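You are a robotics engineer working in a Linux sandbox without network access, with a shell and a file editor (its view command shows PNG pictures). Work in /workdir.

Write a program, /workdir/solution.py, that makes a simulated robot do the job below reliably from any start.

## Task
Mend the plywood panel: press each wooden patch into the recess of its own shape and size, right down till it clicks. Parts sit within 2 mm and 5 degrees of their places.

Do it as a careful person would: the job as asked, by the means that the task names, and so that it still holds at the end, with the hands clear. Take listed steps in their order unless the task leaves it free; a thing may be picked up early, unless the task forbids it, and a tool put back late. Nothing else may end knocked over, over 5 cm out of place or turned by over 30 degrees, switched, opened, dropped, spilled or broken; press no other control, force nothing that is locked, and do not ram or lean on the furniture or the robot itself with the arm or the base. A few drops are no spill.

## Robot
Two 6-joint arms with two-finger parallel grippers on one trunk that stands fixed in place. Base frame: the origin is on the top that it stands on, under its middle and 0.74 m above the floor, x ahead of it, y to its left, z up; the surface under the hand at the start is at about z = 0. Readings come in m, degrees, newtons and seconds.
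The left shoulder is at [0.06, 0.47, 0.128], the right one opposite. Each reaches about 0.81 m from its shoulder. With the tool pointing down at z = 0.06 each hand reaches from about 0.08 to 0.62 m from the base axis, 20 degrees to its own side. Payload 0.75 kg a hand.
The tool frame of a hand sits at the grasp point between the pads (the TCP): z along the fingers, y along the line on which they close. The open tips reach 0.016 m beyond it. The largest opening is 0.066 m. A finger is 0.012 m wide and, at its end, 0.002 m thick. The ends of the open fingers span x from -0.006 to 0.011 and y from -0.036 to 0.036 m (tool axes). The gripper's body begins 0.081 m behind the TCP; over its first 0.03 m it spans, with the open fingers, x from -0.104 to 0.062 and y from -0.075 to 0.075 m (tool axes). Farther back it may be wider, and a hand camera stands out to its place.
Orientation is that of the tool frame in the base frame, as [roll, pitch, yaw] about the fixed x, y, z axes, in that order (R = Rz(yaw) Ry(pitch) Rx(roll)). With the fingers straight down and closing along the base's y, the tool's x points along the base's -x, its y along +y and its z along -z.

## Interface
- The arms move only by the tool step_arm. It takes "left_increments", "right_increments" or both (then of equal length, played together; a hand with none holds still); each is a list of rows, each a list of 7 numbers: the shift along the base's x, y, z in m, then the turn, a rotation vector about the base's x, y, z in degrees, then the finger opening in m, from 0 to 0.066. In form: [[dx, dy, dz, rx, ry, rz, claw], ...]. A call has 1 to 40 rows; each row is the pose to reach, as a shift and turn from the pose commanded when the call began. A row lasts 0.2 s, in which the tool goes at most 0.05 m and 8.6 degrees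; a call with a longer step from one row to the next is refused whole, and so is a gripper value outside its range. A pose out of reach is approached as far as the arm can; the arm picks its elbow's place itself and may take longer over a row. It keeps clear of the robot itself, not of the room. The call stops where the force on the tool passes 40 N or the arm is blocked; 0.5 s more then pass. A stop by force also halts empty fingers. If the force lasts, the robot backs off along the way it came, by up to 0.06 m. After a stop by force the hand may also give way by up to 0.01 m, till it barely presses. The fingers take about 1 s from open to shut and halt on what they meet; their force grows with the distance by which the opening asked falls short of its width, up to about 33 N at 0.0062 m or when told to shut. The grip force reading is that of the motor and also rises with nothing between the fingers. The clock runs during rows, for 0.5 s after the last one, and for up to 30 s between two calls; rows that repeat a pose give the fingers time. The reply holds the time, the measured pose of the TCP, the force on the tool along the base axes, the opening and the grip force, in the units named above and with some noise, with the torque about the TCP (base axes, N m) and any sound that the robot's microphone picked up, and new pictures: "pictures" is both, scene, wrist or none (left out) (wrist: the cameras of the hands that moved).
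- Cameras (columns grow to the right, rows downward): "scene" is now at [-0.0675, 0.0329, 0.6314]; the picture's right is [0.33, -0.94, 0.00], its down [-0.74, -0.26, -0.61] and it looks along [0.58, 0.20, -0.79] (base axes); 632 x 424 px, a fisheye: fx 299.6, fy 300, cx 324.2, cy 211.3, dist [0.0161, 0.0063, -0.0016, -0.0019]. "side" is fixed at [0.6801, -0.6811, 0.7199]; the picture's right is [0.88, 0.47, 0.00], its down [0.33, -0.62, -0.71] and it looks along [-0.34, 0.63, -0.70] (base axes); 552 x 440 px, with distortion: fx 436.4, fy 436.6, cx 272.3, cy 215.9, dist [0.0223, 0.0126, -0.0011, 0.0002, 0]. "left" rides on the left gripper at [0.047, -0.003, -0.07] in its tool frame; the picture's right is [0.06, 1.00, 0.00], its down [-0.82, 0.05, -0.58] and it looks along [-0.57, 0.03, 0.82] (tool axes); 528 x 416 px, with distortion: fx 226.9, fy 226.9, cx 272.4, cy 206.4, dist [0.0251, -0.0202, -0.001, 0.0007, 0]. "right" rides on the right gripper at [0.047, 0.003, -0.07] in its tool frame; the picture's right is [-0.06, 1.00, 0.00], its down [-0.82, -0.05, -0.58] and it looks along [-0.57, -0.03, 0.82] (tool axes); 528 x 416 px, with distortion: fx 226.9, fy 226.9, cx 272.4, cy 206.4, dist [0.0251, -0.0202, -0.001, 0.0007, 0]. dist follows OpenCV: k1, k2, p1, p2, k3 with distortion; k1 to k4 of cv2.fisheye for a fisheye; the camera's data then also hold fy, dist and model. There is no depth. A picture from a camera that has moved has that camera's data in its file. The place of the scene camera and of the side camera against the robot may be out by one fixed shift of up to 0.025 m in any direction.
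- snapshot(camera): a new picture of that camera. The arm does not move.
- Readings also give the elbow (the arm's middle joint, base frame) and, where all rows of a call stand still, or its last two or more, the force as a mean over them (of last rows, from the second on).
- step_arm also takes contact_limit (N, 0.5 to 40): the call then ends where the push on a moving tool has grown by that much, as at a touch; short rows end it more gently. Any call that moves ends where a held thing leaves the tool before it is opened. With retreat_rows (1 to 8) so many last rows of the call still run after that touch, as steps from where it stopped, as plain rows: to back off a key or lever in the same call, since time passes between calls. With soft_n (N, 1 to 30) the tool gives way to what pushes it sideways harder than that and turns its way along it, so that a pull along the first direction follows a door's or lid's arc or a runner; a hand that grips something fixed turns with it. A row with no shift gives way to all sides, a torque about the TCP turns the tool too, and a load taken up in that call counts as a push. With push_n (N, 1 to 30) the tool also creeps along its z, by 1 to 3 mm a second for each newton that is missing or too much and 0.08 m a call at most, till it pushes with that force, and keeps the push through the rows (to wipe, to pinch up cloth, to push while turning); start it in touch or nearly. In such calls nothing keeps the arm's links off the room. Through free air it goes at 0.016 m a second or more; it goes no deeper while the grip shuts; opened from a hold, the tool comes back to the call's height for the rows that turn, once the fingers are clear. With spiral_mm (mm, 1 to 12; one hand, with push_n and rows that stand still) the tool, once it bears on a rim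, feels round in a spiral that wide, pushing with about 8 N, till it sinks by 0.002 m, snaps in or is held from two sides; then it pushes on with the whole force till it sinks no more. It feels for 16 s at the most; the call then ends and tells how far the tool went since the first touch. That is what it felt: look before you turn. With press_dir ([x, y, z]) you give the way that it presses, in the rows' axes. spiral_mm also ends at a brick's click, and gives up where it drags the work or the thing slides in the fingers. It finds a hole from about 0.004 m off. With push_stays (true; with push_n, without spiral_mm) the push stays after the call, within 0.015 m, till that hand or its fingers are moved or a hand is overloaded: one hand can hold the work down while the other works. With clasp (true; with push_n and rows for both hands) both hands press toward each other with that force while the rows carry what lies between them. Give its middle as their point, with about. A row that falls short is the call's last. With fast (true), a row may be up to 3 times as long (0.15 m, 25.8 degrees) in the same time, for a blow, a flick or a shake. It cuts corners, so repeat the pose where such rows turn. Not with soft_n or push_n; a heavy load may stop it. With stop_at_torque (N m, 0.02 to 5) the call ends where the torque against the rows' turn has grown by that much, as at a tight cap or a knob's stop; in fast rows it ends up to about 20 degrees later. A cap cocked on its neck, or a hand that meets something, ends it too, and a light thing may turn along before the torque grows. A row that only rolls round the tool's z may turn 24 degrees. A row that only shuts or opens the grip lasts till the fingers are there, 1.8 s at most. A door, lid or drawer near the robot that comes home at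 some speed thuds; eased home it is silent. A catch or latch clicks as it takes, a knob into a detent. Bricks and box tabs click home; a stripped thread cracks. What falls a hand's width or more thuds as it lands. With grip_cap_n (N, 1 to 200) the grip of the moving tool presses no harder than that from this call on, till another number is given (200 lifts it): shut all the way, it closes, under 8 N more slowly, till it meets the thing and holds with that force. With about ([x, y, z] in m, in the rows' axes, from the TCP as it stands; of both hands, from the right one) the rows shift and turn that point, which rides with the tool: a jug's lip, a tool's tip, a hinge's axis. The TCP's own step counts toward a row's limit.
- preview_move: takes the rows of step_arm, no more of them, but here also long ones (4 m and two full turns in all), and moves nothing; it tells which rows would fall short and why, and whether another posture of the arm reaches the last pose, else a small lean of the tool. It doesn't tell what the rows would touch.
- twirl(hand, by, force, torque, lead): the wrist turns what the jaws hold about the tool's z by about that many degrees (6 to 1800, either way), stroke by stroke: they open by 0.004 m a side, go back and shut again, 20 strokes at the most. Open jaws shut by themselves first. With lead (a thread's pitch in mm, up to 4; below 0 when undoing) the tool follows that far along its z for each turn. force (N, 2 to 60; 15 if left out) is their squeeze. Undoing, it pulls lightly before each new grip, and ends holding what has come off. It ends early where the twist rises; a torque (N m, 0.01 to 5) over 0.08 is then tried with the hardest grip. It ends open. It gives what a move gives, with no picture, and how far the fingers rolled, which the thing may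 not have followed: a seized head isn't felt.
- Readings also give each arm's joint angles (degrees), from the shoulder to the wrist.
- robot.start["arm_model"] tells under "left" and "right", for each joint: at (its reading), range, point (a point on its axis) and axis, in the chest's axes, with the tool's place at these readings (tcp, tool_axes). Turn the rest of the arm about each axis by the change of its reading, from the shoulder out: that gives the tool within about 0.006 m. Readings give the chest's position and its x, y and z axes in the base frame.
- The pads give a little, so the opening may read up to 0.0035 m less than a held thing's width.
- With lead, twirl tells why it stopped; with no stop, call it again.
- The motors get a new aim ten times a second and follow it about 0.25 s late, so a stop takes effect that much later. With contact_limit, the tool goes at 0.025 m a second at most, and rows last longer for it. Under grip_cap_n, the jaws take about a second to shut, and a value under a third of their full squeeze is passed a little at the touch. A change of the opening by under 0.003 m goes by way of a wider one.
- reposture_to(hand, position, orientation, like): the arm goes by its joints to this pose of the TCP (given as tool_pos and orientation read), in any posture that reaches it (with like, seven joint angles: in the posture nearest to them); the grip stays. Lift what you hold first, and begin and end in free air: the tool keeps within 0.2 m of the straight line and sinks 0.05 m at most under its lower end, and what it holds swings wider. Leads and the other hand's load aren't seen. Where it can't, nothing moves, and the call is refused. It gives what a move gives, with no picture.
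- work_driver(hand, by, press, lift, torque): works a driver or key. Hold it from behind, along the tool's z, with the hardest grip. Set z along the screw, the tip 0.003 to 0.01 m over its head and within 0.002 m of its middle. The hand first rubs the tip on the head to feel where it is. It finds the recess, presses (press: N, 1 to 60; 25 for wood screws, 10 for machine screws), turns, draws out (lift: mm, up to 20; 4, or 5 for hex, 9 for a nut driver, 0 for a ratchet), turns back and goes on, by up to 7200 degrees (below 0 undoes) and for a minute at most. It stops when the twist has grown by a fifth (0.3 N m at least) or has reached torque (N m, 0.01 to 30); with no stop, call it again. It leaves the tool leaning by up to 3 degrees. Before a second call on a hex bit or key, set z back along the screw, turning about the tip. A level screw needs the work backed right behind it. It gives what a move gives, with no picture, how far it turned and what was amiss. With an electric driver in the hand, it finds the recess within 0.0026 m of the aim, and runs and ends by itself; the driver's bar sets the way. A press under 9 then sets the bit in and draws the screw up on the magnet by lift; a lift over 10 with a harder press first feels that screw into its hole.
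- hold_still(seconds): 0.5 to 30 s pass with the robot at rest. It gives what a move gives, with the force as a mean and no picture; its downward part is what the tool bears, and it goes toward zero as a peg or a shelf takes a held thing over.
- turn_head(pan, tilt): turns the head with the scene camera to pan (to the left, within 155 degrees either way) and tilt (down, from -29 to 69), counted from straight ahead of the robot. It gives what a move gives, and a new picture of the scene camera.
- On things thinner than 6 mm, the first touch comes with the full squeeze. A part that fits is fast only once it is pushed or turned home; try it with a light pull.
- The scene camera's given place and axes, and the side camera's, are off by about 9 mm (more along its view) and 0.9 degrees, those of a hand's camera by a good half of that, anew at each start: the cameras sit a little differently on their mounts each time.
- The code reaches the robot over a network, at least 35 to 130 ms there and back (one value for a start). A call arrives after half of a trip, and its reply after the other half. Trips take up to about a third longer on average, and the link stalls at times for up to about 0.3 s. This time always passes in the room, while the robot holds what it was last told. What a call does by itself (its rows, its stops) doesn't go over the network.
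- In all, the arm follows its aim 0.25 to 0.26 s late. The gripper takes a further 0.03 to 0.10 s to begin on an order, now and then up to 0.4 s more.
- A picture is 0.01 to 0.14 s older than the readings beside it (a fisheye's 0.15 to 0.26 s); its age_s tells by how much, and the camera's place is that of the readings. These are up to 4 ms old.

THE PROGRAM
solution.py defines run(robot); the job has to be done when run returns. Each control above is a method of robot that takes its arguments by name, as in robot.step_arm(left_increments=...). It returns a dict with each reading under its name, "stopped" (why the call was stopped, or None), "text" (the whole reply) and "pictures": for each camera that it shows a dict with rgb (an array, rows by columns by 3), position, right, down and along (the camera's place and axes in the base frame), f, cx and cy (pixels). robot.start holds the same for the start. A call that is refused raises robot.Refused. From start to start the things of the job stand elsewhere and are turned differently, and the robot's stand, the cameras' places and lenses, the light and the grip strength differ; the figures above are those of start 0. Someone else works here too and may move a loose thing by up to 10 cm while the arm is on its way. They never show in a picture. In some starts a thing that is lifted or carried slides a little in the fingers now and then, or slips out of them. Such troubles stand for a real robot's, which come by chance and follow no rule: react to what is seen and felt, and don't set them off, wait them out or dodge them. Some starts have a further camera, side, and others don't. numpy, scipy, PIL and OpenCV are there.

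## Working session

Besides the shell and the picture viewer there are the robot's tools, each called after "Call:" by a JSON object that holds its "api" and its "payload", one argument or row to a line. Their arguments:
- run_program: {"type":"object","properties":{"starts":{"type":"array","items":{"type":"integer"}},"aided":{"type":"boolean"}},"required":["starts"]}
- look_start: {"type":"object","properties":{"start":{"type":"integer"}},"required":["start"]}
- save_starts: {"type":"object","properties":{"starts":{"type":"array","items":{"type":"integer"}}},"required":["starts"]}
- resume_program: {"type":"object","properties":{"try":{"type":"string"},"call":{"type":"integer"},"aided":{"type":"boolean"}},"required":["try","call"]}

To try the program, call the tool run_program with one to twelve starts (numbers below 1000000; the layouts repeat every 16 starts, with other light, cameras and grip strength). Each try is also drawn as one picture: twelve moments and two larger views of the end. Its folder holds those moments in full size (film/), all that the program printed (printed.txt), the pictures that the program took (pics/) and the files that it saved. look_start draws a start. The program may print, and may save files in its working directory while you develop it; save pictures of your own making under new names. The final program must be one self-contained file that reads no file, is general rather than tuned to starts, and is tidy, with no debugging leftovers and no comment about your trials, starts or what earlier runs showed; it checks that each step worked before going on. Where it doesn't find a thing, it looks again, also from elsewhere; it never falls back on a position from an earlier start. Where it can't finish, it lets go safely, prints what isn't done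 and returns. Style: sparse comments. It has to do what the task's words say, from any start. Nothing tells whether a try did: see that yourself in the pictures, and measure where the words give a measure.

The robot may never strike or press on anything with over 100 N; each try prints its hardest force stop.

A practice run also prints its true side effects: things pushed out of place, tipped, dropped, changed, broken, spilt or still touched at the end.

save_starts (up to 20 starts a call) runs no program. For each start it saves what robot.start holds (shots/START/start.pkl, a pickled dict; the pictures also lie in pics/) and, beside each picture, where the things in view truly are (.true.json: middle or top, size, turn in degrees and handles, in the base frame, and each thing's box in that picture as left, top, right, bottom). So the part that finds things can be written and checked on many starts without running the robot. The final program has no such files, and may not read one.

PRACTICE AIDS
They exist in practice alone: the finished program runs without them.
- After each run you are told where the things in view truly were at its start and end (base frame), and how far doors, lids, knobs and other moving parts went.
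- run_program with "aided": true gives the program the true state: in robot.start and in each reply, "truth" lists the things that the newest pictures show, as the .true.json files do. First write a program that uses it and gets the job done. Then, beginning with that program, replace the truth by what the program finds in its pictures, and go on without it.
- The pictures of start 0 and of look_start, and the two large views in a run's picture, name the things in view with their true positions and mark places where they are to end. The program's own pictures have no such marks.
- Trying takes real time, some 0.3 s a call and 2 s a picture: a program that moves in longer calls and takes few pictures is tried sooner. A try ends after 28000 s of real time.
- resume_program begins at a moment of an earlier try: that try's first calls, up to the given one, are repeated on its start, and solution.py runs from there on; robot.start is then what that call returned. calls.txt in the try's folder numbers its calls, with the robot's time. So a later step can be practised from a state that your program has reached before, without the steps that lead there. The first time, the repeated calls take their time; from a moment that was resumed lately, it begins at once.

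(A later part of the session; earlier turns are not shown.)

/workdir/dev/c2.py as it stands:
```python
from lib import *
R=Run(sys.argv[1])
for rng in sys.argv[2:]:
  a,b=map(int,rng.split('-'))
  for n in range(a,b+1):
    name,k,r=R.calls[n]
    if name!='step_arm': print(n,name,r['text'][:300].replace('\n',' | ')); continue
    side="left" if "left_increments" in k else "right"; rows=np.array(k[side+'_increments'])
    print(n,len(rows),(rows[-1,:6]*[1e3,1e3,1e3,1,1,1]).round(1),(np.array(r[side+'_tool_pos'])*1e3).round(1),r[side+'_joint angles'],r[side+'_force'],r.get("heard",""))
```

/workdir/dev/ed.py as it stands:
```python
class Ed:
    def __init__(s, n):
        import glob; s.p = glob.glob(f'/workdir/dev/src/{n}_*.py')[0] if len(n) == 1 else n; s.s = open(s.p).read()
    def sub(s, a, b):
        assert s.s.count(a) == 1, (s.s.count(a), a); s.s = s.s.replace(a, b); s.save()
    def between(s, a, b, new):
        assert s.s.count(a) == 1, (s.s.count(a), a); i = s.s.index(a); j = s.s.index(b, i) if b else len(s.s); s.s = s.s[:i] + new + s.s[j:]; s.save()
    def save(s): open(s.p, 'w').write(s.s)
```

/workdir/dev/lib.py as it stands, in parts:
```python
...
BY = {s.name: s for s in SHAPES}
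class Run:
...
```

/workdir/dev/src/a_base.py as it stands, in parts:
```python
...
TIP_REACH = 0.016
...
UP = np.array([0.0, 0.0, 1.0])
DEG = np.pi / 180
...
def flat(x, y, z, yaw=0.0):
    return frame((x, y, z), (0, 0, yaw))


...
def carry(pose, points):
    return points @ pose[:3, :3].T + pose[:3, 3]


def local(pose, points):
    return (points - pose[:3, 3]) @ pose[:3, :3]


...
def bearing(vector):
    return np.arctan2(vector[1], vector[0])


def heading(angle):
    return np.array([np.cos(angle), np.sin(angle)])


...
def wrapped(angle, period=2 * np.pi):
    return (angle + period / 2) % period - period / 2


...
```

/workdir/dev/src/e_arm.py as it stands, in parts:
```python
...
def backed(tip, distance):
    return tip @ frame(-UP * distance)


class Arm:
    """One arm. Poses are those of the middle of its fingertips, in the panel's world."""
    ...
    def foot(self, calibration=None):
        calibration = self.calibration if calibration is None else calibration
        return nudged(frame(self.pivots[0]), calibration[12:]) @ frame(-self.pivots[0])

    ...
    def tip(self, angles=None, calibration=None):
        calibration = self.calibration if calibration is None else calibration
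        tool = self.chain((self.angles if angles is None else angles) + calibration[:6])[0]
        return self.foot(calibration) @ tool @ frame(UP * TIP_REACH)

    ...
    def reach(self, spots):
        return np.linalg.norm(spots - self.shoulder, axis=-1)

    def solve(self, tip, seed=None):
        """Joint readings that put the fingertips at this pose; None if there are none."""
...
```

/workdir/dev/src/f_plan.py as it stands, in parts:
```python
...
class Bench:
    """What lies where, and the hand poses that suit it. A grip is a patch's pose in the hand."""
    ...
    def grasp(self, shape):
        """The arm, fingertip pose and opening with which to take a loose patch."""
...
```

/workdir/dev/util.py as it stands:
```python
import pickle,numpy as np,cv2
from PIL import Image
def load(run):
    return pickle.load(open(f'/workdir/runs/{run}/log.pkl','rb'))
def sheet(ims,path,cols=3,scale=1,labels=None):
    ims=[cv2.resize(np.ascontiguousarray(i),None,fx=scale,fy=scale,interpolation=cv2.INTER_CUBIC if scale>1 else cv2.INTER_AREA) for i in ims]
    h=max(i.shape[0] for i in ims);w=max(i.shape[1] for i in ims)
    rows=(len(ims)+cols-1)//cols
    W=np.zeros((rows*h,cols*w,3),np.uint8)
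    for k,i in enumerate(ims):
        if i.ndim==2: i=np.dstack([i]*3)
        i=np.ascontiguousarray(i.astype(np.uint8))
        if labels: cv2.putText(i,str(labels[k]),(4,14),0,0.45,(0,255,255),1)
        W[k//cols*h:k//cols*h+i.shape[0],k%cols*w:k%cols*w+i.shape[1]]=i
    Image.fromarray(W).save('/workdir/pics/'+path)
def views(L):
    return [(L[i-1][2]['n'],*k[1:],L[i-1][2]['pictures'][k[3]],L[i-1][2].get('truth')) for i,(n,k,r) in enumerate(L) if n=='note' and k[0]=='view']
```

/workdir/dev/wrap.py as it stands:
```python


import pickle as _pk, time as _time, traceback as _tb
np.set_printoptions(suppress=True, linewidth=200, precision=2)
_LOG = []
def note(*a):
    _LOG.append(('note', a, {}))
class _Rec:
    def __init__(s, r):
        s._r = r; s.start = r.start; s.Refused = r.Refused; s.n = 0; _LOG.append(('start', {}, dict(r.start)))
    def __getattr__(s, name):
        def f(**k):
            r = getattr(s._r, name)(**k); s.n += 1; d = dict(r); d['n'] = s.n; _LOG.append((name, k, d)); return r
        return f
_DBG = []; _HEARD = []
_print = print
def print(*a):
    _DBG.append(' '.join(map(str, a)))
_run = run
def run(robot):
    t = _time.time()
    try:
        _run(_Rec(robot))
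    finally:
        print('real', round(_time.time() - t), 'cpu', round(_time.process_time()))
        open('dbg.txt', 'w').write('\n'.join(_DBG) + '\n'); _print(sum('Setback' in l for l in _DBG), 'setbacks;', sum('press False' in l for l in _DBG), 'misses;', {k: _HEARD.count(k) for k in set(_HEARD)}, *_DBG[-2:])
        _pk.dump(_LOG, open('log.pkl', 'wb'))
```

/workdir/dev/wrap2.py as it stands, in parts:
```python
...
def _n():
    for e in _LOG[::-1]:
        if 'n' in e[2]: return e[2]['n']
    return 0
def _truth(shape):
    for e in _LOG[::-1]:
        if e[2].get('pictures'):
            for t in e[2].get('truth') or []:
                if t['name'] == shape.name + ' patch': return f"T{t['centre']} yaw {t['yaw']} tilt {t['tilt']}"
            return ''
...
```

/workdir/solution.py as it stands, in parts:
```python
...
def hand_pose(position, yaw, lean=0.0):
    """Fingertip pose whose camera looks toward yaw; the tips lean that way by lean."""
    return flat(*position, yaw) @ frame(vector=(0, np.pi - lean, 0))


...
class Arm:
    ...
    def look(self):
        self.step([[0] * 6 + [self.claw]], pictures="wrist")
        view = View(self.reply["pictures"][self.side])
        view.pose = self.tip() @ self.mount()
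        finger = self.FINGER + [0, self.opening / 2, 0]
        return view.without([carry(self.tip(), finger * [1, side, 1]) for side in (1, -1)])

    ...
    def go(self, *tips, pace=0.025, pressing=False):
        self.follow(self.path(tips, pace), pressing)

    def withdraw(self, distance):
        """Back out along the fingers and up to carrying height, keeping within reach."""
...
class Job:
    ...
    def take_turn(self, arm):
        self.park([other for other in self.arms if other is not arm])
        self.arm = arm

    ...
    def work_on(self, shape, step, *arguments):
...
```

```bash
cd /workdir/dev; python3 c2.py 21.134 55-78; python3 story.py 021_start134 "medium boat" | head -12; python3 story.py 021_start134 "medium round"; python3 c2.py 21.131 101-117
```

```text
55 23 [-110.6 -419.9  131.2   24.8   -5.4 -128.9] [ 302.3 -467.9  236.4] [-0.6, -22.9, 0.0, 111.3, 1.3, 90.4, 2.0] [10.7, 0.8, 4.7] 
56 23 [ 281.6 -372.9 -156.6    5.3  -40.8   17.6] [575.4 104.   72.4] [46.1, 52.8, 0.0, 44.0, -38.4, 70.6, 75.2] [-21.0, 22.6, -1.5] 
57 1 [0. 0. 0. 0. 0. 0.] [575.4 103.8  72.4] [46.1, 52.8, 0.0, 44.0, -38.5, 70.6, 75.2] [-20.9, 21.8, -0.5] 
58 4 [ 31.1  11.9 -39.1   0.4  -0.1   0.8] [604.7 114.2  33.3] [43.4, 60.5, 0.0, 36.5, -38.4, 69.4, 73.8] [-20.7, 18.4, 2.7] 
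59 3 [ 10.9   4.1 -16.3  -0.2   0.2   0. ] [614.6 115.6  21.3] [42.7, 64.0, 0.0, 32.0, -38.1, 69.6, 72.4] [-25.4, 19.8, 4.7] 
60 2 [ 3.4  0.8 28.8 -0.8 -2.2  0.6] [619.  118.9  29.4] [42.4, 64.2, 0.0, 30.3, -38.6, 70.7, 72.4] [-13.9, 13.9, -3.6] 
61 2 [-2.7 -3.5 -1.5 -1.1  0.4 -0.8] [617.1 118.5  20.9] [42.3, 63.4, 0.0, 33.3, -38.4, 68.5, 73.3] [29.1, -26.3, -2.8] 
62 2 [-1.4 -1.3  2.9 -0.5  0.4 -0.1] [616.1 117.6  21.1] [42.3, 63.1, 0.0, 33.6, -37.7, 68.4, 73.0] [22.6, -20.7, -5.8] 
63 2 [-0.2 -0.3  2.7 -0.6 -0.2  0.5] [615.1 116.6  22. ] [42.3, 62.9, 0.0, 33.6, -37.2, 68.4, 73.3] [16.8, -14.6, -5.9] 
64 2 [ 0.7  0.8  1.6  0.5 -0.2 -0.3] [615.2 117.7  22.7] [42.3, 62.9, 0.0, 33.7, -37.4, 68.6, 73.2] [20.7, -18.4, -4.6] 
65 2 [ 1.4 -1.2  1.7 -0.2 -0.5 -0.3] [615.9 117.   25.2] [42.3, 62.6, 0.0, 33.7, -37.5, 68.4, 73.1] [25.0, -22.2, -4.7] 
66 2 [ -3.1   3.1 -34.1   1.8   2.1   0.3] [616.3 116.1  26.3] [42.3, 62.4, 0.0, 34.0, -37.5, 67.9, 73.1] [3.2, -2.3, -0.9] 
67 1 [0. 0. 0. 0. 0. 0.] [616.3 116.1  26.3] [42.3, 62.4, 0.0, 34.0, -37.6, 68.0, 73.1] [2.6, -2.7, 0.8] 
68 1 [0. 0. 0. 0. 0. 0.] [616.3 116.1  26.3] [42.3, 62.4, 0.0, 34.0, -37.6, 68.0, 73.1] [3.2, -1.8, -0.2] 
69 1 [0. 0. 0. 0. 0. 0.] [616.2 116.1  26.3] [42.3, 62.4, 0.0, 34.0, -37.6, 67.9, 73.1] [6.1, -4.5, 0.6] 
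70 6 [-29.4 -10.7  68.9  -1.7  -1.9   0.1] [589.5 104.7  79.6] [45.0, 54.0, 0.0, 40.5, -38.0, 70.2, 75.0] [22.0, -21.0, -2.3] 
71 27 [ -14.6   -2.2    0.4   91.9   32.4 -116.8] [574.1 102.9 104.8] [45.6, 54.0, 0.0, 34.2, -34.3, 78.6, -79.9] [-22.1, 24.4, -4.5] 
72 6 [ -1.6  -1.1   6.3  15.8   3.9 -24.1] [572.3 102.3  87.7] [45.8, 52.7, 0.0, 40.2, -35.5, 74.2, -106.6] [7.1, -7.0, -4.6] 
73 1 [0. 0. 0. 0. 0. 0.] [572.3 102.2  88.1] [45.9, 52.7, 0.0, 40.2, -35.5, 74.2, -106.6] [7.1, -7.6, -5.1] 
74 5 [ 31.2  11.  -66.4   2.    0.8   0. ] [600.3 111.8  44.9] [43.3, 59.3, 0.0, 35.8, -35.8, 70.9, -108.0] [-24.3, 21.9, 1.1] 
75 2 [ 0.8  1.1 -6.8  0.5  0.2  0.8] [602.3 113.   38.2] [43.3, 61.3, 0.0, 33.3, -36.1, 72.0, -108.0] [-25.8, 24.8, 0.9] 
76 3 [ 10.8   2.6 -15.9  -0.5  -0.   -0.3] [613.  116.5  22.5] [42.3, 64.9, 0.0, 29.1, -35.7, 72.0, -109.1] [-25.6, 21.4, 2.0] 
77 2 [ 0.5 -2.3 28.1 -1.4 -1.  -0.3] [612.  114.9  23.5] [42.3, 64.1, 0.0, 30.2, -35.2, 71.2, -109.6] [29.0, -26.9, -4.0] 
78 1 [0. 0. 0. 0. 0. 0.] [612.  114.9  23.7] [42.3, 64.1, 0.0, 30.2, -35.2, 71.3, -109.6] [21.9, -20.6, -3.9] 
|54
 [55] grasp left patch [618.6 128.5 7.5 -0. -0. 39.2] r 0.667 lean 38 open 54 [ 42. 63. 34. -38. 68. 72.] 0.1s
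 [57] seen medium boat 0.84
 [57] inspect True 
 [57] grasp left patch [618.4 127.8 7.5 -0.2 -0. 40. ] r 0.667 lean 38 open 54 [ 42. 63. 33. -38. 69. 73.] 0.1s
Setback with the medium boat patch: stopped in row 1 (left hand): the force on the tool passed its limit at 40 N (the readings are from after the stop
|70
 [70] grasp left patch [618.4 127.8 7.5 -0.2 -0. 40. ] r 0.664 lean -36 open 54 [ 42. 63. 32. -36. 71. -108.] 0.1s
 [73] seen medium boat 0.83
 [73] inspect True 
 [73] grasp left patch [618.7 127.6 7.5 -0. -0.1 40.1] r 0.665 lean -36 open 54 [ 42. 64. 31. -36. 71. -109.] 0.1s
 [77] settle None 2 [ 0.19 -0.89 -0.07 -0.08 0.36 -0.54]
|304
 [304] grasp right patch [ 499.3 -560.5 7.4 -0. -0. 0.1] r 0.446 lean -10 open 46 [-13. 33. 82. 1. 74. -0.] 0.3s
 [306] seen medium round 0.97
 [306] inspect True 
 [306] grasp right patch [ 499.4 -561. 6.7 0. -0. -4.1] r 0.447 lean -10 open 46 [-14. 33. 82. 2. 74. 3.] 0.2s
 [308] settle None 1 [-0.69 -0.07 -0.88 -0.09 0.12 -0.15]
 [310] shut 0.0285 seen 0.85 [ -1.6 -0.1 -0.3 -10.3 0.2 10.2] z 6.8
 [312] grip [ -1.6 -0. -0.2 -10.4 0.2 -0.5] [0.67, 0.7, 0.77] 0.0285 
 [315] grip [ -1.7 0. -0.1 -10.5 0.3 -5.6] [0.5, 0.55, 0.68] 0.0285 
 [318] settle None 2 [-0.42 -0.42 -0.89 -0.12 0.55 -0.02]
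 [320] press True CLICK 2 [ 1.13 0.18 -2.48 0.33 0.23 -0.13] [4.6, 11.4, 13.9]
 [321] HEARD pop
101 6 [ 2.   3.2 61.9  1.3 -1.3 -0.4] [ 300.4 -279.7   84.6] [39.6, -2.7, 0.0, 121.8, -2.3, 61.1, -48.3] [1.0, -0.3, -9.1] 
102 preview_move every row is in reach
103 11 [-120.5  -84.7    2.1  -17.6    9.5  -52.9] [ 183. -360.   98.] [42.3, -16.4, 0.0, 135.7, -0.4, 80.9, 5.9] [10.2, 6.1, -2.0] 
104 1 [0. 0. 0. 0. 0. 0.] [ 182.6 -359.9   98. ] [42.3, -16.4, 0.0, 135.8, -0.3, 80.9, 6.1] [8.6, 6.2, -2.4] 
105 preview_move every row is in reach
106 5 [-14.4 -12.2 -53.8  -0.2   1.1   9.3] [ 167.5 -372.4   46.7] [44.7, -13.1, 0.0, 144.8, -1.9, 68.5, 0.6] [2.0, 1.3, 7.6] 
107 4 [ -5.9  -6.6 -20.8  -0.5   0.7   0.5] [ 161.7 -377.9   25.3] [44.8, -10.0, 0.0, 147.7, -2.1, 63.2, 0.4] [2.5, 0.7, 8.8] 
108 2 [ 2.8  2.  -1.2  0.5 -1.  -0.5] [ 163.2 -377.2   23.9] [44.9, -9.9, 0.0, 147.9, -2.3, 62.4, 0.7] [3.5, 3.3, 3.4] 
109 2 [ 0.9  0.7  5.   0.8 -0.9 -0.1] [ 164.  -377.8   26.1] [44.8, -10.7, 0.0, 147.9, -2.5, 62.8, 0.6] [4.1, 6.8, -7.2] 
110 2 [ 0.4  2.1 -0.7  0.6 -0.2 -0.3] [ 163.9 -377.6   26.3] [44.8, -10.8, 0.0, 147.9, -2.4, 62.8, 0.8] [5.3, 5.0, -5.4] 
111 1 [0. 0. 0. 0. 0. 0.] [ 163.9 -377.6   26.3] [44.8, -10.8, 0.0, 147.9, -2.4, 62.8, 0.8] [4.8, 4.5, -5.5] 
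112 1 [-0.4 -0.4 -0.8 -0.2  0.2 -0. ] [ 164.4 -377.8   26.2] [44.5, -10.9, 0.0, 147.9, -2.3, 62.7, 0.4] [5.4, 7.7, -2.8] 
113 1 [ 0.6 -0.1  0.   0.2  0.  -0. ] [ 164.4 -377.9   26.2] [44.4, -10.9, 0.0, 147.9, -2.3, 62.7, 0.4] [5.4, 5.8, -2.7] 
114 1 [0. 0. 0. 0. 0. 0.] [ 164.3 -378.    26.2] [44.4, -10.9, 0.0, 148.0, -2.3, 62.7, 0.4] [4.4, 6.9, -3.0] 
115 1 [-0. -0. -0. -0.  0. -0.] [ 164.1 -378.2   26.1] [44.4, -10.9, 0.0, 148.0, -2.3, 62.6, 0.4] [3.4, 3.9, 1.0] 
116 6 [10.8 12.4 50.3  0.2 -0.4  0.1] [ 172.1 -367.9   72. ] [44.8, -16.1, 0.0, 141.3, -2.0, 74.6, 0.4] [1.3, -0.6, -10.5] 
117 11 [ 121.  -106.5  167.6    8.2  -18.1  -47.3] [ 297.8 -468.4  235.6] [1.1, -22.4, 0.0, 111.0, -0.9, 92.2, 3.4] [1.8, 1.9, -8.2] 
```

```bash
cd /workdir/dev; cat > g1.py <<'E'
from lib import *
import time
R=Run(sys.argv[1])
class Rb:
    start=R.L[0][2]
    n=0
    def preview_move(s,**k): Rb.n+=1; return 'ok'
arms=[Arm(Rb(),s,None) for s in ('left','right')]
for a in arms: a.calibration=R.cal[1][a.side][0]
b=Bench(R.panel,arms)
def show(name,x,y,yaw):
    sh=BY[name]; b.loose={sh:flat(x,y,0.0075,yaw*DEG)}; t=time.time(); p=b.loose[sh]
    try: arm,tip,op=b.grasp(sh)
    except Setback as e: print(name,x,y,yaw,e); return
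    rel=np.linalg.inv(p)@tip
    w=carry(tip,arm.wrist-UP*TIP_REACH); d=np.linalg.norm(w-carry(arm.foot(),arm.pivots[1]))/arm.span
    print(name,round(float(arm.reach(p[:2,3])),3),yaw,arm.side,'lean',round(np.arcsin(tip[2,0])/-DEG),'skew',round(wrapped(bearing(rel[:2,1])-np.pi/2,np.pi)/DEG),'tip r',round(float(arm.reach(tip[:2,3])),3),'op',round(op*1e3),np.degrees(arm.solve(tip)).round(),'d',round(d,3),f'{time.time()-t:.1f}s')
if __name__=='__main__':
  print(arms[0].wrist,arms[0].span)
  for r in (0.56,0.6,0.64,0.667,0.7,0.74):
    for yaw in (0,45,72,90):
        x,y=arms[0].shoulder+r*heading(-25*DEG); show('medium boat',x,y,yaw-25)
E
python3 g1.py 21.134
```

```text
[-0.   0.  -0.2] 0.6058253978160713
medium boat 0.56 -25 left lean 0 skew 0 tip r 0.563 op 50 [26. 50. 50. -2. 81.  2.] d 0.943 0.1s
medium boat 0.56 20 left lean 0 skew 0 tip r 0.562 op 50 [26. 49. 51. -2. 81. 47.] d 0.941 0.1s
medium boat 0.56 47 left lean 0 skew 0 tip r 0.561 op 50 [26. 49. 51. -2. 81. 74.] d 0.939 0.1s
medium boat 0.56 65 left lean 0 skew 0 tip r 0.56 op 50 [ 26.  49.  52.  -2.  80. -87.] d 0.938 0.1s
medium boat 0.6 -25 left lean 10 skew 0 tip r 0.603 op 50 [26. 51. 49. -2. 72.  2.] d 0.947 0.1s
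medium boat 0.6 20 left lean 10 skew 0 tip r 0.602 op 50 [ 28.  54.  42. -10.  78.  51.] d 0.964 0.1s
medium boat 0.6 47 left lean 20 skew 0 tip r 0.601 op 50 [ 33.  57.  39. -22.  82.  84.] d 0.971 0.1s
medium boat 0.6 65 left lean 20 skew 20 tip r 0.601 op 54 [ 19.  56.  41.  17.  81. -77.] d 0.967 0.2s
medium boat 0.64 -25 left lean 20 skew 0 tip r 0.644 op 50 [26. 52. 47. -2. 62.  2.] d 0.951 0.1s
medium boat 0.64 20 left lean 20 skew 0 tip r 0.643 op 50 [ 31.  62.  29. -18.  78.  54.] d 0.988 0.1s
medium boat 0.64 47 left lean 38 skew -10 tip r 0.642 op 50 [ 37.  62.  35. -40.  75.  83.] d 0.979 0.1s
medium boat 0.64 65 left lean 30 skew 30 tip r 0.642 op 58 [ 17.  64.  29.  26.  79. -70.] d 0.989 0.2s
medium boat 0.667 -25 left lean 30 skew 0 tip r 0.672 op 50 [26. 52. 52. -2. 47.  2.] d 0.937 0.1s
medium boat 0.667 20 left lean -30 skew 0 tip r 0.667 op 50 [  33.   64.   29.  -27.   71. -120.] d 0.989 0.1s
medium boat 0.667 47 left lean 38 skew -20 tip r 0.67 op 54 [ 36.  65.  29. -38.  71.  72.] d 0.989 0.2s
medium boat 0.667 65 left lean 38 skew 40 tip r 0.67 op 66 [ 17.  63.  33.  33.  68. -66.] d 0.982 0.2s
medium boat 0.7 -25 left lean 38 skew 0 tip r 0.705 op 50 [26. 55. 48. -2. 40.  2.] d 0.948 0.1s
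medium boat 0.7 20 left lean 46 skew -10 tip r 0.704 op 50 [ 34.  61.  42. -43.  50.  66.] d 0.965 0.1s
medium boat 0.7 47 left lean 46 skew -30 tip r 0.704 op 62 [ 36.  67.  30. -44.  60.  68.] d 0.987 0.2s
medium boat 0.7 65 left lean 46 skew 50 tip r 0.704 op 66 [ 17.  64.  34.  39.  57. -63.] d 0.98 0.3s
medium boat 0.74 -25 left lean 46 skew 0 tip r 0.745 op 50 [26. 63. 37. -2. 35.  2.] d 0.976 0.1s
medium boat 0.74 20 left lean 46 skew -30 tip r 0.745 op 62 [ 30.  66.  31. -23.  42.  32.] d 0.986 0.2s
medium boat 0.7240883964871001 0.16435340877896804 47 no hand can get at it
medium boat 0.7240883964871001 0.16435340877896804 65 no hand can get at it
```

```bash
cd /workdir/dev; python3 - <<'E'
from ed import Ed
e=Ed('e')
e.between('''    def solve(self, tip, seed=None):''','''            swing = wrapped(bearing(wrist''','''    def stretch(self, tip):
        """The share of the arm's full length that this pose takes."""
        wrist = carry(backed(tip, TIP_REACH), self.wrist)
        return np.linalg.norm(local(self.foot(), wrist) - self.pivots[1]) / self.span

    def solve(self, tip, seed=None):
        """Joint readings that put the fingertips at this pose; None if there are none."""
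        if self.stretch(tip) > 1:
            return None
        pose = np.linalg.inv(self.foot()) @ backed(tip, TIP_REACH)
        if seed is None:
            wrist = carry(pose, self.wrist)
''')
f=Ed('f')
f.sub('''                yield cost + penalty, tip''','''                yield cost + penalty + 130 * max(arm.stretch(tip) - 0.97, 0), tip''')
E
python3 g1.py 21.134; python3 - <<'E'
import sys; sys.argv=['','21.131']
from g1 import *
for r in (0.1,0.107,0.115,0.125,0.14):
    x,y=arms[1].shoulder+r*heading(0)
    show('small round',x,y,0)
for n in ('small butterfly','tiny boat','small boat'):
  for r in (0.095,0.107,0.12,0.14):
    for yaw in (0,45,90):
        x,y=arms[1].shoulder+r*heading(0); show(n,x,y,yaw)
E
```

```text
[-0.   0.  -0.2] 0.6058253978160713
medium boat 0.56 -25 left lean 0 skew 0 tip r 0.563 op 50 [26. 50. 50. -2. 81.  2.] d 0.943 0.1s
medium boat 0.56 20 left lean 0 skew 0 tip r 0.562 op 50 [26. 49. 51. -2. 81. 47.] d 0.941 0.1s
medium boat 0.56 47 left lean 0 skew 0 tip r 0.561 op 50 [26. 49. 51. -2. 81. 74.] d 0.939 0.1s
medium boat 0.56 65 left lean 0 skew 0 tip r 0.56 op 50 [ 26.  49.  52.  -2.  80. -87.] d 0.938 0.1s
medium boat 0.6 -25 left lean 10 skew 0 tip r 0.603 op 50 [26. 51. 49. -2. 72.  2.] d 0.947 0.1s
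medium boat 0.6 20 left lean 10 skew 0 tip r 0.602 op 50 [ 28.  54.  42. -10.  78.  51.] d 0.964 0.1s
medium boat 0.6 47 left lean 20 skew 0 tip r 0.601 op 50 [ 33.  57.  39. -22.  82.  84.] d 0.971 0.1s
medium boat 0.6 65 left lean 20 skew 20 tip r 0.601 op 54 [ 19.  56.  41.  17.  81. -77.] d 0.967 0.1s
medium boat 0.64 -25 left lean 20 skew 0 tip r 0.644 op 50 [26. 52. 47. -2. 62.  2.] d 0.951 0.1s
medium boat 0.64 20 left lean 30 skew 0 tip r 0.643 op 50 [ 33.  54.  48. -29.  63.  64.] d 0.95 0.1s
medium boat 0.64 47 left lean 30 skew -20 tip r 0.643 op 54 [ 34.  58.  41. -30.  69.  70.] d 0.967 0.1s
medium boat 0.64 65 left lean 38 skew -30 tip r 0.643 op 58 [ 37.  60.  39. -40.  73.  83.] d 0.972 0.1s
medium boat 0.667 -25 left lean 30 skew 0 tip r 0.672 op 50 [26. 52. 52. -2. 47.  2.] d 0.937 0.1s
medium boat 0.667 20 left lean 38 skew 0 tip r 0.671 op 50 [ 35.  59.  41. -37.  62.  69.] d 0.967 0.1s
medium boat 0.667 47 left lean 46 skew -20 tip r 0.67 op 54 [ 38.  62.  40. -48.  65.  82.] d 0.97 0.1s
medium boat 0.667 65 left lean 46 skew 40 tip r 0.67 op 66 [ 15.  60.  43.  44.  62. -77.] d 0.962 0.1s
medium boat 0.7 -25 left lean 38 skew 0 tip r 0.705 op 50 [26. 55. 48. -2. 40.  2.] d 0.948 0.1s
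medium boat 0.7 20 left lean 46 skew -10 tip r 0.704 op 50 [ 34.  61.  42. -43.  50.  66.] d 0.965 0.1s
medium boat 0.7 47 left lean 46 skew -40 tip r 0.705 op 66 [ 34.  59.  45. -43.  46.  64.] d 0.956 0.1s
medium boat 0.7 65 left lean 46 skew -50 tip r 0.704 op 66 [ 35.  64.  34. -44.  57.  68.] d 0.98 0.1s
medium boat 0.74 -25 left lean 46 skew 0 tip r 0.745 op 50 [26. 63. 37. -2. 35.  2.] d 0.976 0.1s
medium boat 0.74 20 left lean 46 skew -30 tip r 0.745 op 62 [ 30.  66.  31. -23.  42.  32.] d 0.986 0.1s
medium boat 0.7240883964871001 0.16435340877896804 47 no hand can get at it
medium boat 0.7240883964871001 0.16435340877896804 65 no hand can get at it
small round 0.1 0 right lean -36 skew 0 tip r 0.11 op 38 [  0.   1. 144.  -1.  72.   2.] d 0.401 0.2s
small round 0.107 0 right lean -36 skew 0 tip r 0.109 op 38 [  0.   1. 144.  -1.  72.   2.] d 0.4 0.2s
small round 0.115 0 right lean -20 skew 0 tip r 0.117 op 38 [  0. -14. 151.  -1.  64.   2.] d 0.345 0.2s
small round 0.125 0 right lean -20 skew 0 tip r 0.127 op 38 [  0. -12. 149.  -1.  63.   2.] d 0.36 0.3s
small round 0.14 0 right lean -10 skew 0 tip r 0.142 op 38 [  0. -18. 152.  -1.  56.   2.] d 0.335 0.2s
small butterfly 0.095 0 right lean -36 skew 0 tip r 0.11 op 46 [  0.   1. 144.  -1.  72.   2.] d 0.401 0.1s
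small butterfly 0.095 45 right lean -36 skew -40 tip r 0.11 op 66 [  3.   1. 144.  -2.  72.   1.] d 0.4 0.2s
small butterfly 0.095 90 right lean -36 skew 90 tip r 0.11 op 66 [  0.   1. 144.  -1.  72.   2.] d 0.401 0.1s
small butterfly 0.107 0 right lean -36 skew 0 tip r 0.109 op 42 [  0.   1. 144.  -1.  72.   2.] d 0.4 0.3s
small butterfly 0.107 45 right lean -36 skew -40 tip r 0.109 op 66 [  3.   1. 144.  -2.  72.   1.] d 0.4 0.3s
small butterfly 0.107 90 right lean -36 skew 90 tip r 0.109 op 66 [  0.   1. 144.  -1.  72.   2.] d 0.4 0.3s
small butterfly 0.12 0 right lean -20 skew 0 tip r 0.122 op 38 [  0. -13. 150.  -1.  63.   2.] d 0.352 0.2s
small butterfly 0.12 45 right lean -36 skew -40 tip r 0.12 op 66 [  3.   2. 142.  -2.  73.   1.] d 0.416 0.3s
small butterfly 0.12 90 right lean -36 skew 90 tip r 0.12 op 66 [  0.   2. 142.  -1.  73.   2.] d 0.417 0.3s
small butterfly 0.14 0 right lean -10 skew 0 tip r 0.142 op 38 [  0. -18. 152.  -1.  56.   2.] d 0.335 0.1s
small butterfly 0.14 45 right lean -30 skew -30 tip r 0.14 op 66 [  7.  -0. 141.  -6.  69.  -3.] d 0.421 0.1s
small butterfly 0.14 90 right lean -36 skew -70 tip r 0.14 op 66 [ 10.   4. 139.  -7.  73.  -4.] d 0.443 0.1s
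tiny boat 0.095 0 right lean -36 skew 0 tip r 0.11 op 38 [  0.   1. 144.  -1.  72.   2.] d 0.401 0.1s
tiny boat 0.095 45 right lean -36 skew -40 tip r 0.11 op 50 [  3.   1. 144.  -2.  72.   1.] d 0.4 0.1s
tiny boat 0.095 90 right lean -36 skew 90 tip r 0.11 op 54 [  0.   1. 144.  -1.  72.   2.] d 0.401 0.1s
tiny boat 0.107 0 right lean -36 skew 0 tip r 0.109 op 38 [  0.   1. 144.  -1.  72.   2.] d 0.4 0.3s
tiny boat 0.107 45 right lean -36 skew -40 tip r 0.109 op 50 [  3.   1. 144.  -2.  72.   1.] d 0.4 0.3s
tiny boat 0.107 90 right lean -36 skew 90 tip r 0.109 op 66 [  0.   1. 144.  -1.  72.   2.] d 0.4 0.3s
tiny boat 0.12 0 right lean -20 skew 0 tip r 0.122 op 38 [  0. -13. 150.  -1.  63.   2.] d 0.352 0.3s
tiny boat 0.12 45 right lean -36 skew -40 tip r 0.12 op 50 [  3.   2. 142.  -2.  73.   1.] d 0.416 0.3s
tiny boat 0.12 90 right lean -36 skew 90 tip r 0.12 op 66 [  0.   2. 142.  -1.  73.   2.] d 0.417 0.3s
tiny boat 0.14 0 right lean -10 skew 0 tip r 0.142 op 38 [  0. -18. 152.  -1.  56.   2.] d 0.335 0.1s
tiny boat 0.14 45 right lean -30 skew -30 tip r 0.14 op 46 [  7.  -0. 141.  -6.  69.  -3.] d 0.421 0.1s
tiny boat 0.14 90 right lean -36 skew -70 tip r 0.14 op 62 [ 10.   4. 139.  -7.  73.  -4.] d 0.443 0.1s
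small boat 0.095 0 right lean -36 skew 0 tip r 0.11 op 42 [  0.   1. 144.  -1.  72.   2.] d 0.401 0.2s
small boat 0.095 45 right lean -36 skew -40 tip r 0.11 op 62 [  3.   1. 144.  -2.  72.   1.] d 0.4 0.3s
small boat 0.095 90 right lean -36 skew 90 tip r 0.11 op 66 [  0.   1. 144.  -1.  72.   2.] d 0.401 0.2s
small boat 0.107 0 right lean -36 skew 0 tip r 0.109 op 42 [  0.   1. 144.  -1.  72.   2.] d 0.4 0.3s
small boat 0.107 45 right lean -36 skew -40 tip r 0.109 op 58 [  3.   1. 144.  -2.  72.   1.] d 0.4 0.3s
small boat 0.107 90 right lean -36 skew 90 tip r 0.109 op 66 [  0.   1. 144.  -1.  72.   2.] d 0.4 0.3s
small boat 0.12 0 right lean -20 skew 0 tip r 0.122 op 42 [  0. -13. 150.  -1.  63.   2.] d 0.352 0.2s
small boat 0.12 45 right lean -36 skew -40 tip r 0.12 op 58 [  3.   2. 142.  -2.  73.   1.] d 0.416 0.2s
small boat 0.12 90 right lean -36 skew 90 tip r 0.122 op 66 [  0.   3. 141.  -1.  73.   2.] d 0.421 0.3s
small boat 0.14 0 right lean -10 skew 0 tip r 0.142 op 42 [  0. -18. 152.  -1.  56.   2.] d 0.335 0.1s
small boat 0.14 45 right lean -30 skew -30 tip r 0.14 op 54 [  7.  -0. 141.  -6.  69.  -3.] d 0.421 0.1s
small boat 0.14 90 right lean -36 skew -70 tip r 0.14 op 66 [ 10.   4. 139.  -7.  73.  -4.] d 0.443 0.1s
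```

```bash
cd /workdir/dev; cat > wrap4.py <<'E'


_fill = Job.fill_recesses; _once = []
def _shove(s):
    if _once: return _fill(s)
    _once.append(1); rng = np.random.default_rng(int(s.robot.start['pictures']['scene']['rgb'].sum()))
    for shape in list(s.bench.loose):
        if shape not in s.bench.loose: continue
        spot = s.bench.loose[shape][:2, 3]; arm = min(s.arms, key=lambda a: a.reach(spot))
        if not 0.13 < arm.reach(spot) < 0.31 or shape.length > 0.07: continue
        b = bearing(spot - arm.shoulder); s.take_turn(arm); arm.claw = 0.012
        at = lambda r, z: hand_pose([*(arm.shoulder + r * heading(b)), z], b, -30 * DEG)
        r0 = arm.reach(spot) + shape.length / 2 + 0.012; r1 = rng.uniform(0.118, 0.15)
        try:
            arm.go(at(r0, 0.06)); arm.go(at(r0, 0.009), at(r1, 0.009), pace=0.01); arm.withdraw(0.07); arm.look()
        except Setback as e: print('shove', e)
        print(f'[{_n()}] t=0 == {shape.name}\n  [{_n()}] DROP', round(r1 * 1e3), _truth(shape))
        del s.bench.loose[shape]
        for _ in range(5):
            if shape in s.bench.loose and arm.reach(s.bench.loose[shape][:2, 3]) > 0.2 or shape in s.panel.filled: break
            s.work_on(shape, s.advance)
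Job.fill_recesses = _shove
E
cat src/[a-g]_*.py wrap.py wrap2.py wrap4.py > ../solution.py
```

```text
(no output)
```

Call:
{"api": "run_program", "payload": {
  "starts": [1,3,4,5,8,10],
  "aided": true
}}

```text
start 1: the program ran to its end; ended at 374 s after 448 calls; force stops 4, the hardest at 47 N; side effects: none; picture: runs/024_start1/film.png
truly, at the start (base frame, m): large boat patch middle [0.524, -0.346, 0.008], turned -51.0 degrees; small round patch middle [0.221, -0.409, 0.008], turned -159.0 degrees; small butterfly patch middle [0.337, 0.427, 0.008], turned 37.0 degrees; tiny boat patch middle [0.185, 0.358, 0.008], turned 178.0 degrees; large round patch middle [0.508, 0.395, 0.008], turned 80.0 degrees; medium round patch middle [0.386, -0.532, 0.008], turned 56.0 degrees; small boat patch middle [0.389, -0.382, 0.008], turned 97.0 degrees; medium boat patch middle [0.562, 0.246, 0.008], turned -178.0 degrees; large butterfly patch middle [0.309, 0.32, 0.008], turned -30.0 degrees; plywood panel middle [0.3, -0.03, 0.009], turned -90.0 degrees
truly, at the end (base frame, m): large boat patch middle [0.524, -0.346, 0.008], turned -51.0 degrees; small round patch middle [0.151, -0.433, 0.008], turned -161.0 degrees; small butterfly patch middle [0.133, 0.015, 0.008], turned -80.0 degrees; tiny boat patch middle [0.136, 0.099, 0.008], turned -62.0 degrees; large round patch middle [0.508, 0.395, 0.008], turned 80.0 degrees; medium round patch middle [0.386, -0.532, 0.008], turned 56.0 degrees; small boat patch middle [0.389, -0.382, 0.008], turned 97.0 degrees; medium boat patch middle [0.562, 0.246, 0.008], turned -178.0 degrees; large butterfly patch middle [0.309, 0.32, 0.008], turned -30.0 degrees; taped trimmings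 bundle middle [0.66, -0.55, 0.02], turned -89.0 degrees
10 setbacks; 0 misses; {} Not done: the large boat patch is not home; the medium boat patch is not home; the small boat patch is not home; the tiny boat patch is not home; the large butterfly patch is not home; the small butterfly patch is not home; the large round patch is not home; the medium round patch is not home; the small round patch is not home real 539 cpu 36

start 3: the program ran to its end; ended at 364 s after 304 calls; force stops 2, the hardest at 45 N; side effects: none; picture: runs/024_start3/film.png
truly, at the start (base frame, m): large boat patch middle [0.425, -0.566, 0.008], turned -175.0 degrees; small round patch middle [0.156, -0.38, 0.008], turned 176.0 degrees; small butterfly patch middle [0.198, 0.394, 0.008], turned -29.0 degrees; tiny boat patch middle [0.232, 0.239, 0.008], turned -25.0 degrees; large round patch middle [0.409, 0.283, 0.008], turned -20.0 degrees; medium round patch middle [0.332, -0.591, 0.008], turned 14.0 degrees; small boat patch middle [0.353, -0.42, 0.008], turned 140.0 degrees; medium boat patch middle [0.578, 0.186, 0.008], turned -106.0 degrees; large butterfly patch middle [0.413, 0.2, 0.008], turned -151.0 degrees; plywood panel middle [0.35, -0.13, 0.009], turned -90.0 degrees
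truly, at the end (base frame, m): large boat patch middle [0.425, -0.566, 0.008], turned -175.0 degrees; small round patch middle [0.162, -0.256, 0.008], turned -169.0 degrees; small butterfly patch middle [0.072, 0.121, 0.008], turned -95.0 degrees; tiny boat patch middle [0.158, -0.015, 0.008], turned -80.0 degrees; large round patch middle [0.409, 0.283, 0.008], turned -20.0 degrees; medium round patch middle [0.284, 0.056, 0.02], turned 103.0 degrees; small boat patch middle [0.314, -0.042, 0.02], turned -90.0 degrees; medium boat patch middle [0.578, 0.186, 0.008], turned -106.0 degrees; large butterfly patch middle [0.413, 0.2, 0.008], turned -151.0 degrees; plywood panel middle [0.35, -0.13, 0.009], turned -90.0 degrees
3 setbacks; 0 misses; {'snap': 2} Not done: the large boat patch is not home; the medium boat patch is not home; the tiny boat patch is not home; the large butterfly patch is not home; the small butterfly patch is not home; the large round patch is not home; the small round patch is not home real 468 cpu 29

start 4: the program ran to its end; ended at 265 s after 144 calls; force stops 0; side effects: none; picture: runs/024_start4/film.png
truly, at the start (base frame, m): large boat patch middle [0.484, -0.417, 0.008], turned -16.0 degrees; small round patch middle [0.19, -0.394, 0.008], turned 59.0 degrees; small butterfly patch middle [0.183, 0.337, 0.008], turned 21.0 degrees; tiny boat patch middle [0.074, 0.143, 0.008], turned -80.0 degrees; large round patch middle [0.399, 0.319, 0.008], turned -155.0 degrees; medium round patch middle [0.281, -0.486, 0.008], turned -114.0 degrees; small boat patch middle [0.314, -0.386, 0.008], turned 161.0 degrees; medium boat patch middle [0.476, 0.178, 0.008], turned -118.0 degrees; large butterfly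 patch middle [0.356, 0.225, 0.008], turned -6.0 degrees; plywood panel middle [0.3, -0.08, 0.009], turned -90.0 degrees
truly, at the end (base frame, m): large boat patch middle [0.484, -0.417, 0.008], turned -16.0 degrees; small round patch middle [0.378, -0.022, 0.02], turned 164.0 degrees; small butterfly patch middle [0.132, -0.045, 0.008], turned 92.0 degrees; tiny boat patch middle [0.074, 0.143, 0.008], turned -80.0 degrees; large round patch middle [0.399, 0.319, 0.008], turned -155.0 degrees; medium round patch middle [0.114, 0.057, 0.008], turned -19.0 degrees; small boat patch middle [0.264, 0.008, 0.02], turned -90.0 degrees; medium boat patch middle [0.476, 0.178, 0.008], turned -118.0 degrees; large butterfly patch middle [0.356, 0.225, 0.008], turned -6.0 degrees; taped trimmings bundle middle [0.66, -0.6, 0.02], turned -89.0 degrees
0 setbacks; 0 misses; {'snap': 2} Not done: the large boat patch is not home; the medium boat patch is not home; the tiny boat patch is not home; the large butterfly patch is not home; the small butterfly patch is not home; the large round patch is not home; the medium round patch is not home real 257 cpu 19

start 5: the program ran to its end; ended at 261 s after 153 calls; force stops 0; side effects: none; picture: runs/024_start5/film.png
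truly, at the start (base frame, m): large boat patch middle [0.506, -0.411, 0.008], turned 10.0 degrees; small round patch middle [0.227, -0.395, 0.008], turned 80.0 degrees; small butterfly patch middle [0.217, 0.266, 0.008], turned -154.0 degrees; tiny boat patch middle [0.206, 0.144, 0.008], turned -96.0 degrees; large round patch middle [0.413, 0.306, 0.008], turned 66.0 degrees; medium round patch middle [0.295, -0.525, 0.008], turned 20.0 degrees; small boat patch middle [0.286, -0.418, 0.008], turned -90.0 degrees; medium boat patch middle [0.513, 0.286, 0.008], turned 44.0 degrees; large butterfly patch middle [0.394, 0.207, 0.008], turned -93.0 degrees; plywood panel middle [0.35, -0.13, 0.009], turned -90.0 degrees
truly, at the end (base frame, m): large boat patch middle [0.506, -0.411, 0.008], turned 10.0 degrees; small round patch middle [0.305, -0.447, 0.008], turned 63.0 degrees; small butterfly patch middle [0.16, 0.012, 0.008], turned 104.0 degrees; tiny boat patch middle [0.206, 0.144, 0.008], turned -96.0 degrees; large round patch middle [0.413, 0.306, 0.008], turned 66.0 degrees; medium round patch middle [0.284, 0.056, 0.02], turned 110.0 degrees; small boat patch middle [0.314, -0.042, 0.02], turned -90.0 degrees; medium boat patch middle [0.513, 0.286, 0.008], turned 44.0 degrees; large butterfly patch middle [0.394, 0.207, 0.008], turned -93.0 degrees; plywood panel middle [0.35, -0.13, 0.009], turned -90.0 degrees
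0 setbacks; 0 misses; {'snap': 2} Not done: the large boat patch is not home; the medium boat patch is not home; the tiny boat patch is not home; the large butterfly patch is not home; the small butterfly patch is not home; the large round patch is not home; the small round patch is not home real 252 cpu 18

start 8: the program ran to its end; ended at 322 s after 208 calls; force stops 1, the hardest at 40 N; side effects: none; picture: runs/024_start8/film.png
truly, at the start (base frame, m): large boat patch middle [0.371, -0.398, 0.008], turned 7.0 degrees; small round patch middle [0.228, -0.352, 0.008], turned -89.0 degrees; small butterfly patch middle [0.204, 0.407, 0.008], turned -49.0 degrees; tiny boat patch middle [0.129, 0.293, 0.008], turned -91.0 degrees; large round patch middle [0.331, 0.314, 0.008], turned 174.0 degrees; medium round patch middle [0.486, -0.527, 0.008], turned -101.0 degrees; small boat patch middle [0.141, -0.357, 0.008], turned -112.0 degrees; medium boat patch middle [0.471, 0.343, 0.008], turned 155.0 degrees; large butterfly patch middle [0.238, 0.289, 0.008], turned 134.0 degrees; plywood panel middle [0.3, -0.03, 0.009], turned -90.0 degrees
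truly, at the end (base frame, m): large boat patch middle [0.371, -0.398, 0.008], turned 7.0 degrees; small round patch middle [0.048, -0.118, 0.008], turned 170.0 degrees; small butterfly patch middle [0.102, 0.091, 0.008], turned -83.0 degrees; tiny boat patch middle [0.129, 0.036, 0.008], turned 81.0 degrees; large round patch middle [0.331, 0.314, 0.008], turned 174.0 degrees; medium round patch middle [0.486, -0.527, 0.008], turned -101.0 degrees; small boat patch middle [0.097, -0.08, 0.008], turned -106.0 degrees; medium boat patch middle [0.471, 0.343, 0.008], turned 155.0 degrees; large butterfly patch middle [0.238, 0.289, 0.008], turned 134.0 degrees; taped trimmings bundle middle [0.66, -0.55, 0.02], turned -89.0 degrees
2 setbacks; 0 misses; {} Not done: the large boat patch is not home; the medium boat patch is not home; the small boat patch is not home; the tiny boat patch is not home; the large butterfly patch is not home; the small butterfly patch is not home; the large round patch is not home; the medium round patch is not home; the small round patch is not home real 338 cpu 25

start 10: the program ran to its end; ended at 283 s after 146 calls; force stops 0; side effects: none; picture: runs/024_start10/film.png
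truly, at the start (base frame, m): large boat patch middle [0.567, -0.339, 0.008], turned 90.0 degrees; small round patch middle [0.177, -0.503, 0.008], turned 164.0 degrees; small butterfly patch middle [0.236, 0.362, 0.008], turned 164.0 degrees; tiny boat patch middle [0.096, 0.191, 0.008], turned -30.0 degrees; large round patch middle [0.392, 0.366, 0.008], turned -38.0 degrees; medium round patch middle [0.279, -0.48, 0.008], turned -156.0 degrees; small boat patch middle [0.346, -0.405, 0.008], turned -94.0 degrees; medium boat patch middle [0.594, 0.251, 0.008], turned 147.0 degrees; large butterfly patch middle [0.386, 0.245, 0.008], turned -143.0 degrees; plywood panel middle [0.3, -0.08, 0.009], turned -90.0 degrees
truly, at the end (base frame, m): large boat patch middle [0.567, -0.339, 0.008], turned 90.0 degrees; small round patch middle [0.177, -0.503, 0.008], turned 164.0 degrees; small butterfly patch middle [0.119, 0.02, 0.008], turned 100.0 degrees; tiny boat patch middle [0.104, -0.06, 0.008], turned -84.0 degrees; large round patch middle [0.392, 0.366, 0.008], turned -38.0 degrees; medium round patch middle [0.234, 0.106, 0.02], turned 163.0 degrees; small boat patch middle [0.264, 0.008, 0.02], turned -90.0 degrees; medium boat patch middle [0.594, 0.251, 0.008], turned 147.0 degrees; large butterfly patch middle [0.386, 0.245, 0.008], turned -143.0 degrees; taped trimmings bundle middle [0.66, -0.6, 0.02], turned -89.0 degrees
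0 setbacks; 0 misses; {'snap': 2} Not done: the large boat patch is not home; the medium boat patch is not home; the tiny boat patch is not home; the large butterfly patch is not home; the small butterfly patch is not home; the large round patch is not home; the small round patch is not home real 259 cpu 18
```

```bash
cd /workdir/dev; python3 story.py 024; grep -h DROP ../runs/024_*/dbg.txt
```

```text
start1 small butterfly |38 DROP(z8 t0) |38 rest
start1 tiny boat |64 DROP(z8 t0) |64 !the held thing left th |129 T0.69/z13/t80(z10 t90) rest !the force on the tool  rest !the force on the tool  rest !the force on the tool  rest !the force on the tool 
start1 small round |289 DROP(z8 t0) |289 chg1 !the fingers shut on no |337 chg1 !no hand can get at it |359 chg1 !no hand can get at it |381 chg1 !no hand can get at it |403 chg1 !the fingers are not ro
start10 small butterfly |38 DROP(z8 t0) |38 rest
start10 small boat |66 DROP(z8 t0) |66 CLICK
start10 tiny boat |92 DROP(z8 t0) |92 rest
start10 medium round |121 DROP(z8 t0) |121 CLICK
start3 small boat |38 DROP(z8 t0) |38 CLICK
start3 small butterfly |66 DROP(z8 t0) |66 !the held thing left th |88 chg1 T0.85/z15/t86(z15 t90) T0.66/z19/t82(z15 t90) rest !the force on the tool  rest !the force on the tool  rest
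start3 tiny boat |214 DROP(z8 t0) |214 rest
start3 small round |241 DROP(z8 t0) |241 rest
start3 medium round |281 DROP(z8 t0) |281 CLICK
start4 small butterfly |38 DROP(z8 t0) |38 rest
start4 small boat |67 DROP(z8 t0) |67 CLICK
start4 small round |91 DROP(z8 t0) |91 CLICK
start4 medium round |118 DROP(z8 t0) |118 rest
start5 small boat |38 DROP(z8 t0) |38 CLICK
start5 small butterfly |66 DROP(z8 t0) |66 rest
start5 small round |92 DROP(z8 t0) |92 chg1 rest
start5 medium round |129 DROP(z8 t0) |129 CLICK
start8 small boat |38 DROP(z8 t0) |38 rest !the force on the tool  rest
start8 tiny boat |99 DROP(z8 t0) |99 rest
start8 small butterfly |128 DROP(z8 t0) |128 !the held thing left th |145 T0.74/z19/t84(z15 t90) rest
start8 small round |178 DROP(z8 t0) |178 rest
  [38] DROP 136 T[0.334, 0.428, 0.008] yaw 40.0 tilt 0
  [64] DROP 122 T[0.148, 0.406, 0.008] yaw -178.0 tilt 0
  [289] DROP 121 T[0.154, -0.433, 0.008] yaw -164.0 tilt 0
  [38] DROP 121 T[0.226, 0.37, 0.008] yaw 161.0 tilt 0
  [66] DROP 141 T[0.346, -0.405, 0.008] yaw -94.0 tilt 0
  [92] DROP 148 T[0.096, 0.191, 0.008] yaw -30.0 tilt 0
  [121] DROP 131 T[0.2, -0.478, 0.008] yaw -154.0 tilt 0
  [38] DROP 146 T[0.353, -0.42, 0.008] yaw 140.0 tilt 0
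  [66] DROP 144 T[0.162, 0.416, 0.008] yaw -33.0 tilt 0
  [214] DROP 120 T[0.225, 0.248, 0.008] yaw -16.0 tilt 0
  [241] DROP 135 T[0.143, -0.389, 0.008] yaw 175.0 tilt 0
  [281] DROP 148 T[0.326, -0.589, 0.008] yaw 14.0 tilt 0
  [38] DROP 124 T[0.144, 0.392, 0.008] yaw 28.0 tilt 0
  [67] DROP 139 T[0.314, -0.386, 0.008] yaw 161.0 tilt 0
  [91] DROP 137 T[0.171, -0.404, 0.008] yaw 58.0 tilt 0
  [118] DROP 145 T[0.265, -0.485, 0.008] yaw -116.0 tilt 0
  [38] DROP 137 T[0.285, -0.418, 0.008] yaw -90.0 tilt 0
  [66] DROP 133 T[0.216, 0.268, 0.008] yaw -153.0 tilt 0
  [92] DROP 130 T[0.159, -0.424, 0.008] yaw 89.0 tilt 0
  [129] DROP 136 T[0.281, -0.522, 0.008] yaw 20.0 tilt 0
  [38] DROP 140 T[0.123, -0.373, 0.008] yaw -87.0 tilt 0
  [99] DROP 126 T[0.086, 0.351, 0.008] yaw -94.0 tilt 0
  [128] DROP 147 T[0.172, 0.431, 0.008] yaw -60.0 tilt 0
  [178] DROP 135 T[0.166, -0.397, 0.008] yaw -85.0 tilt 0
```

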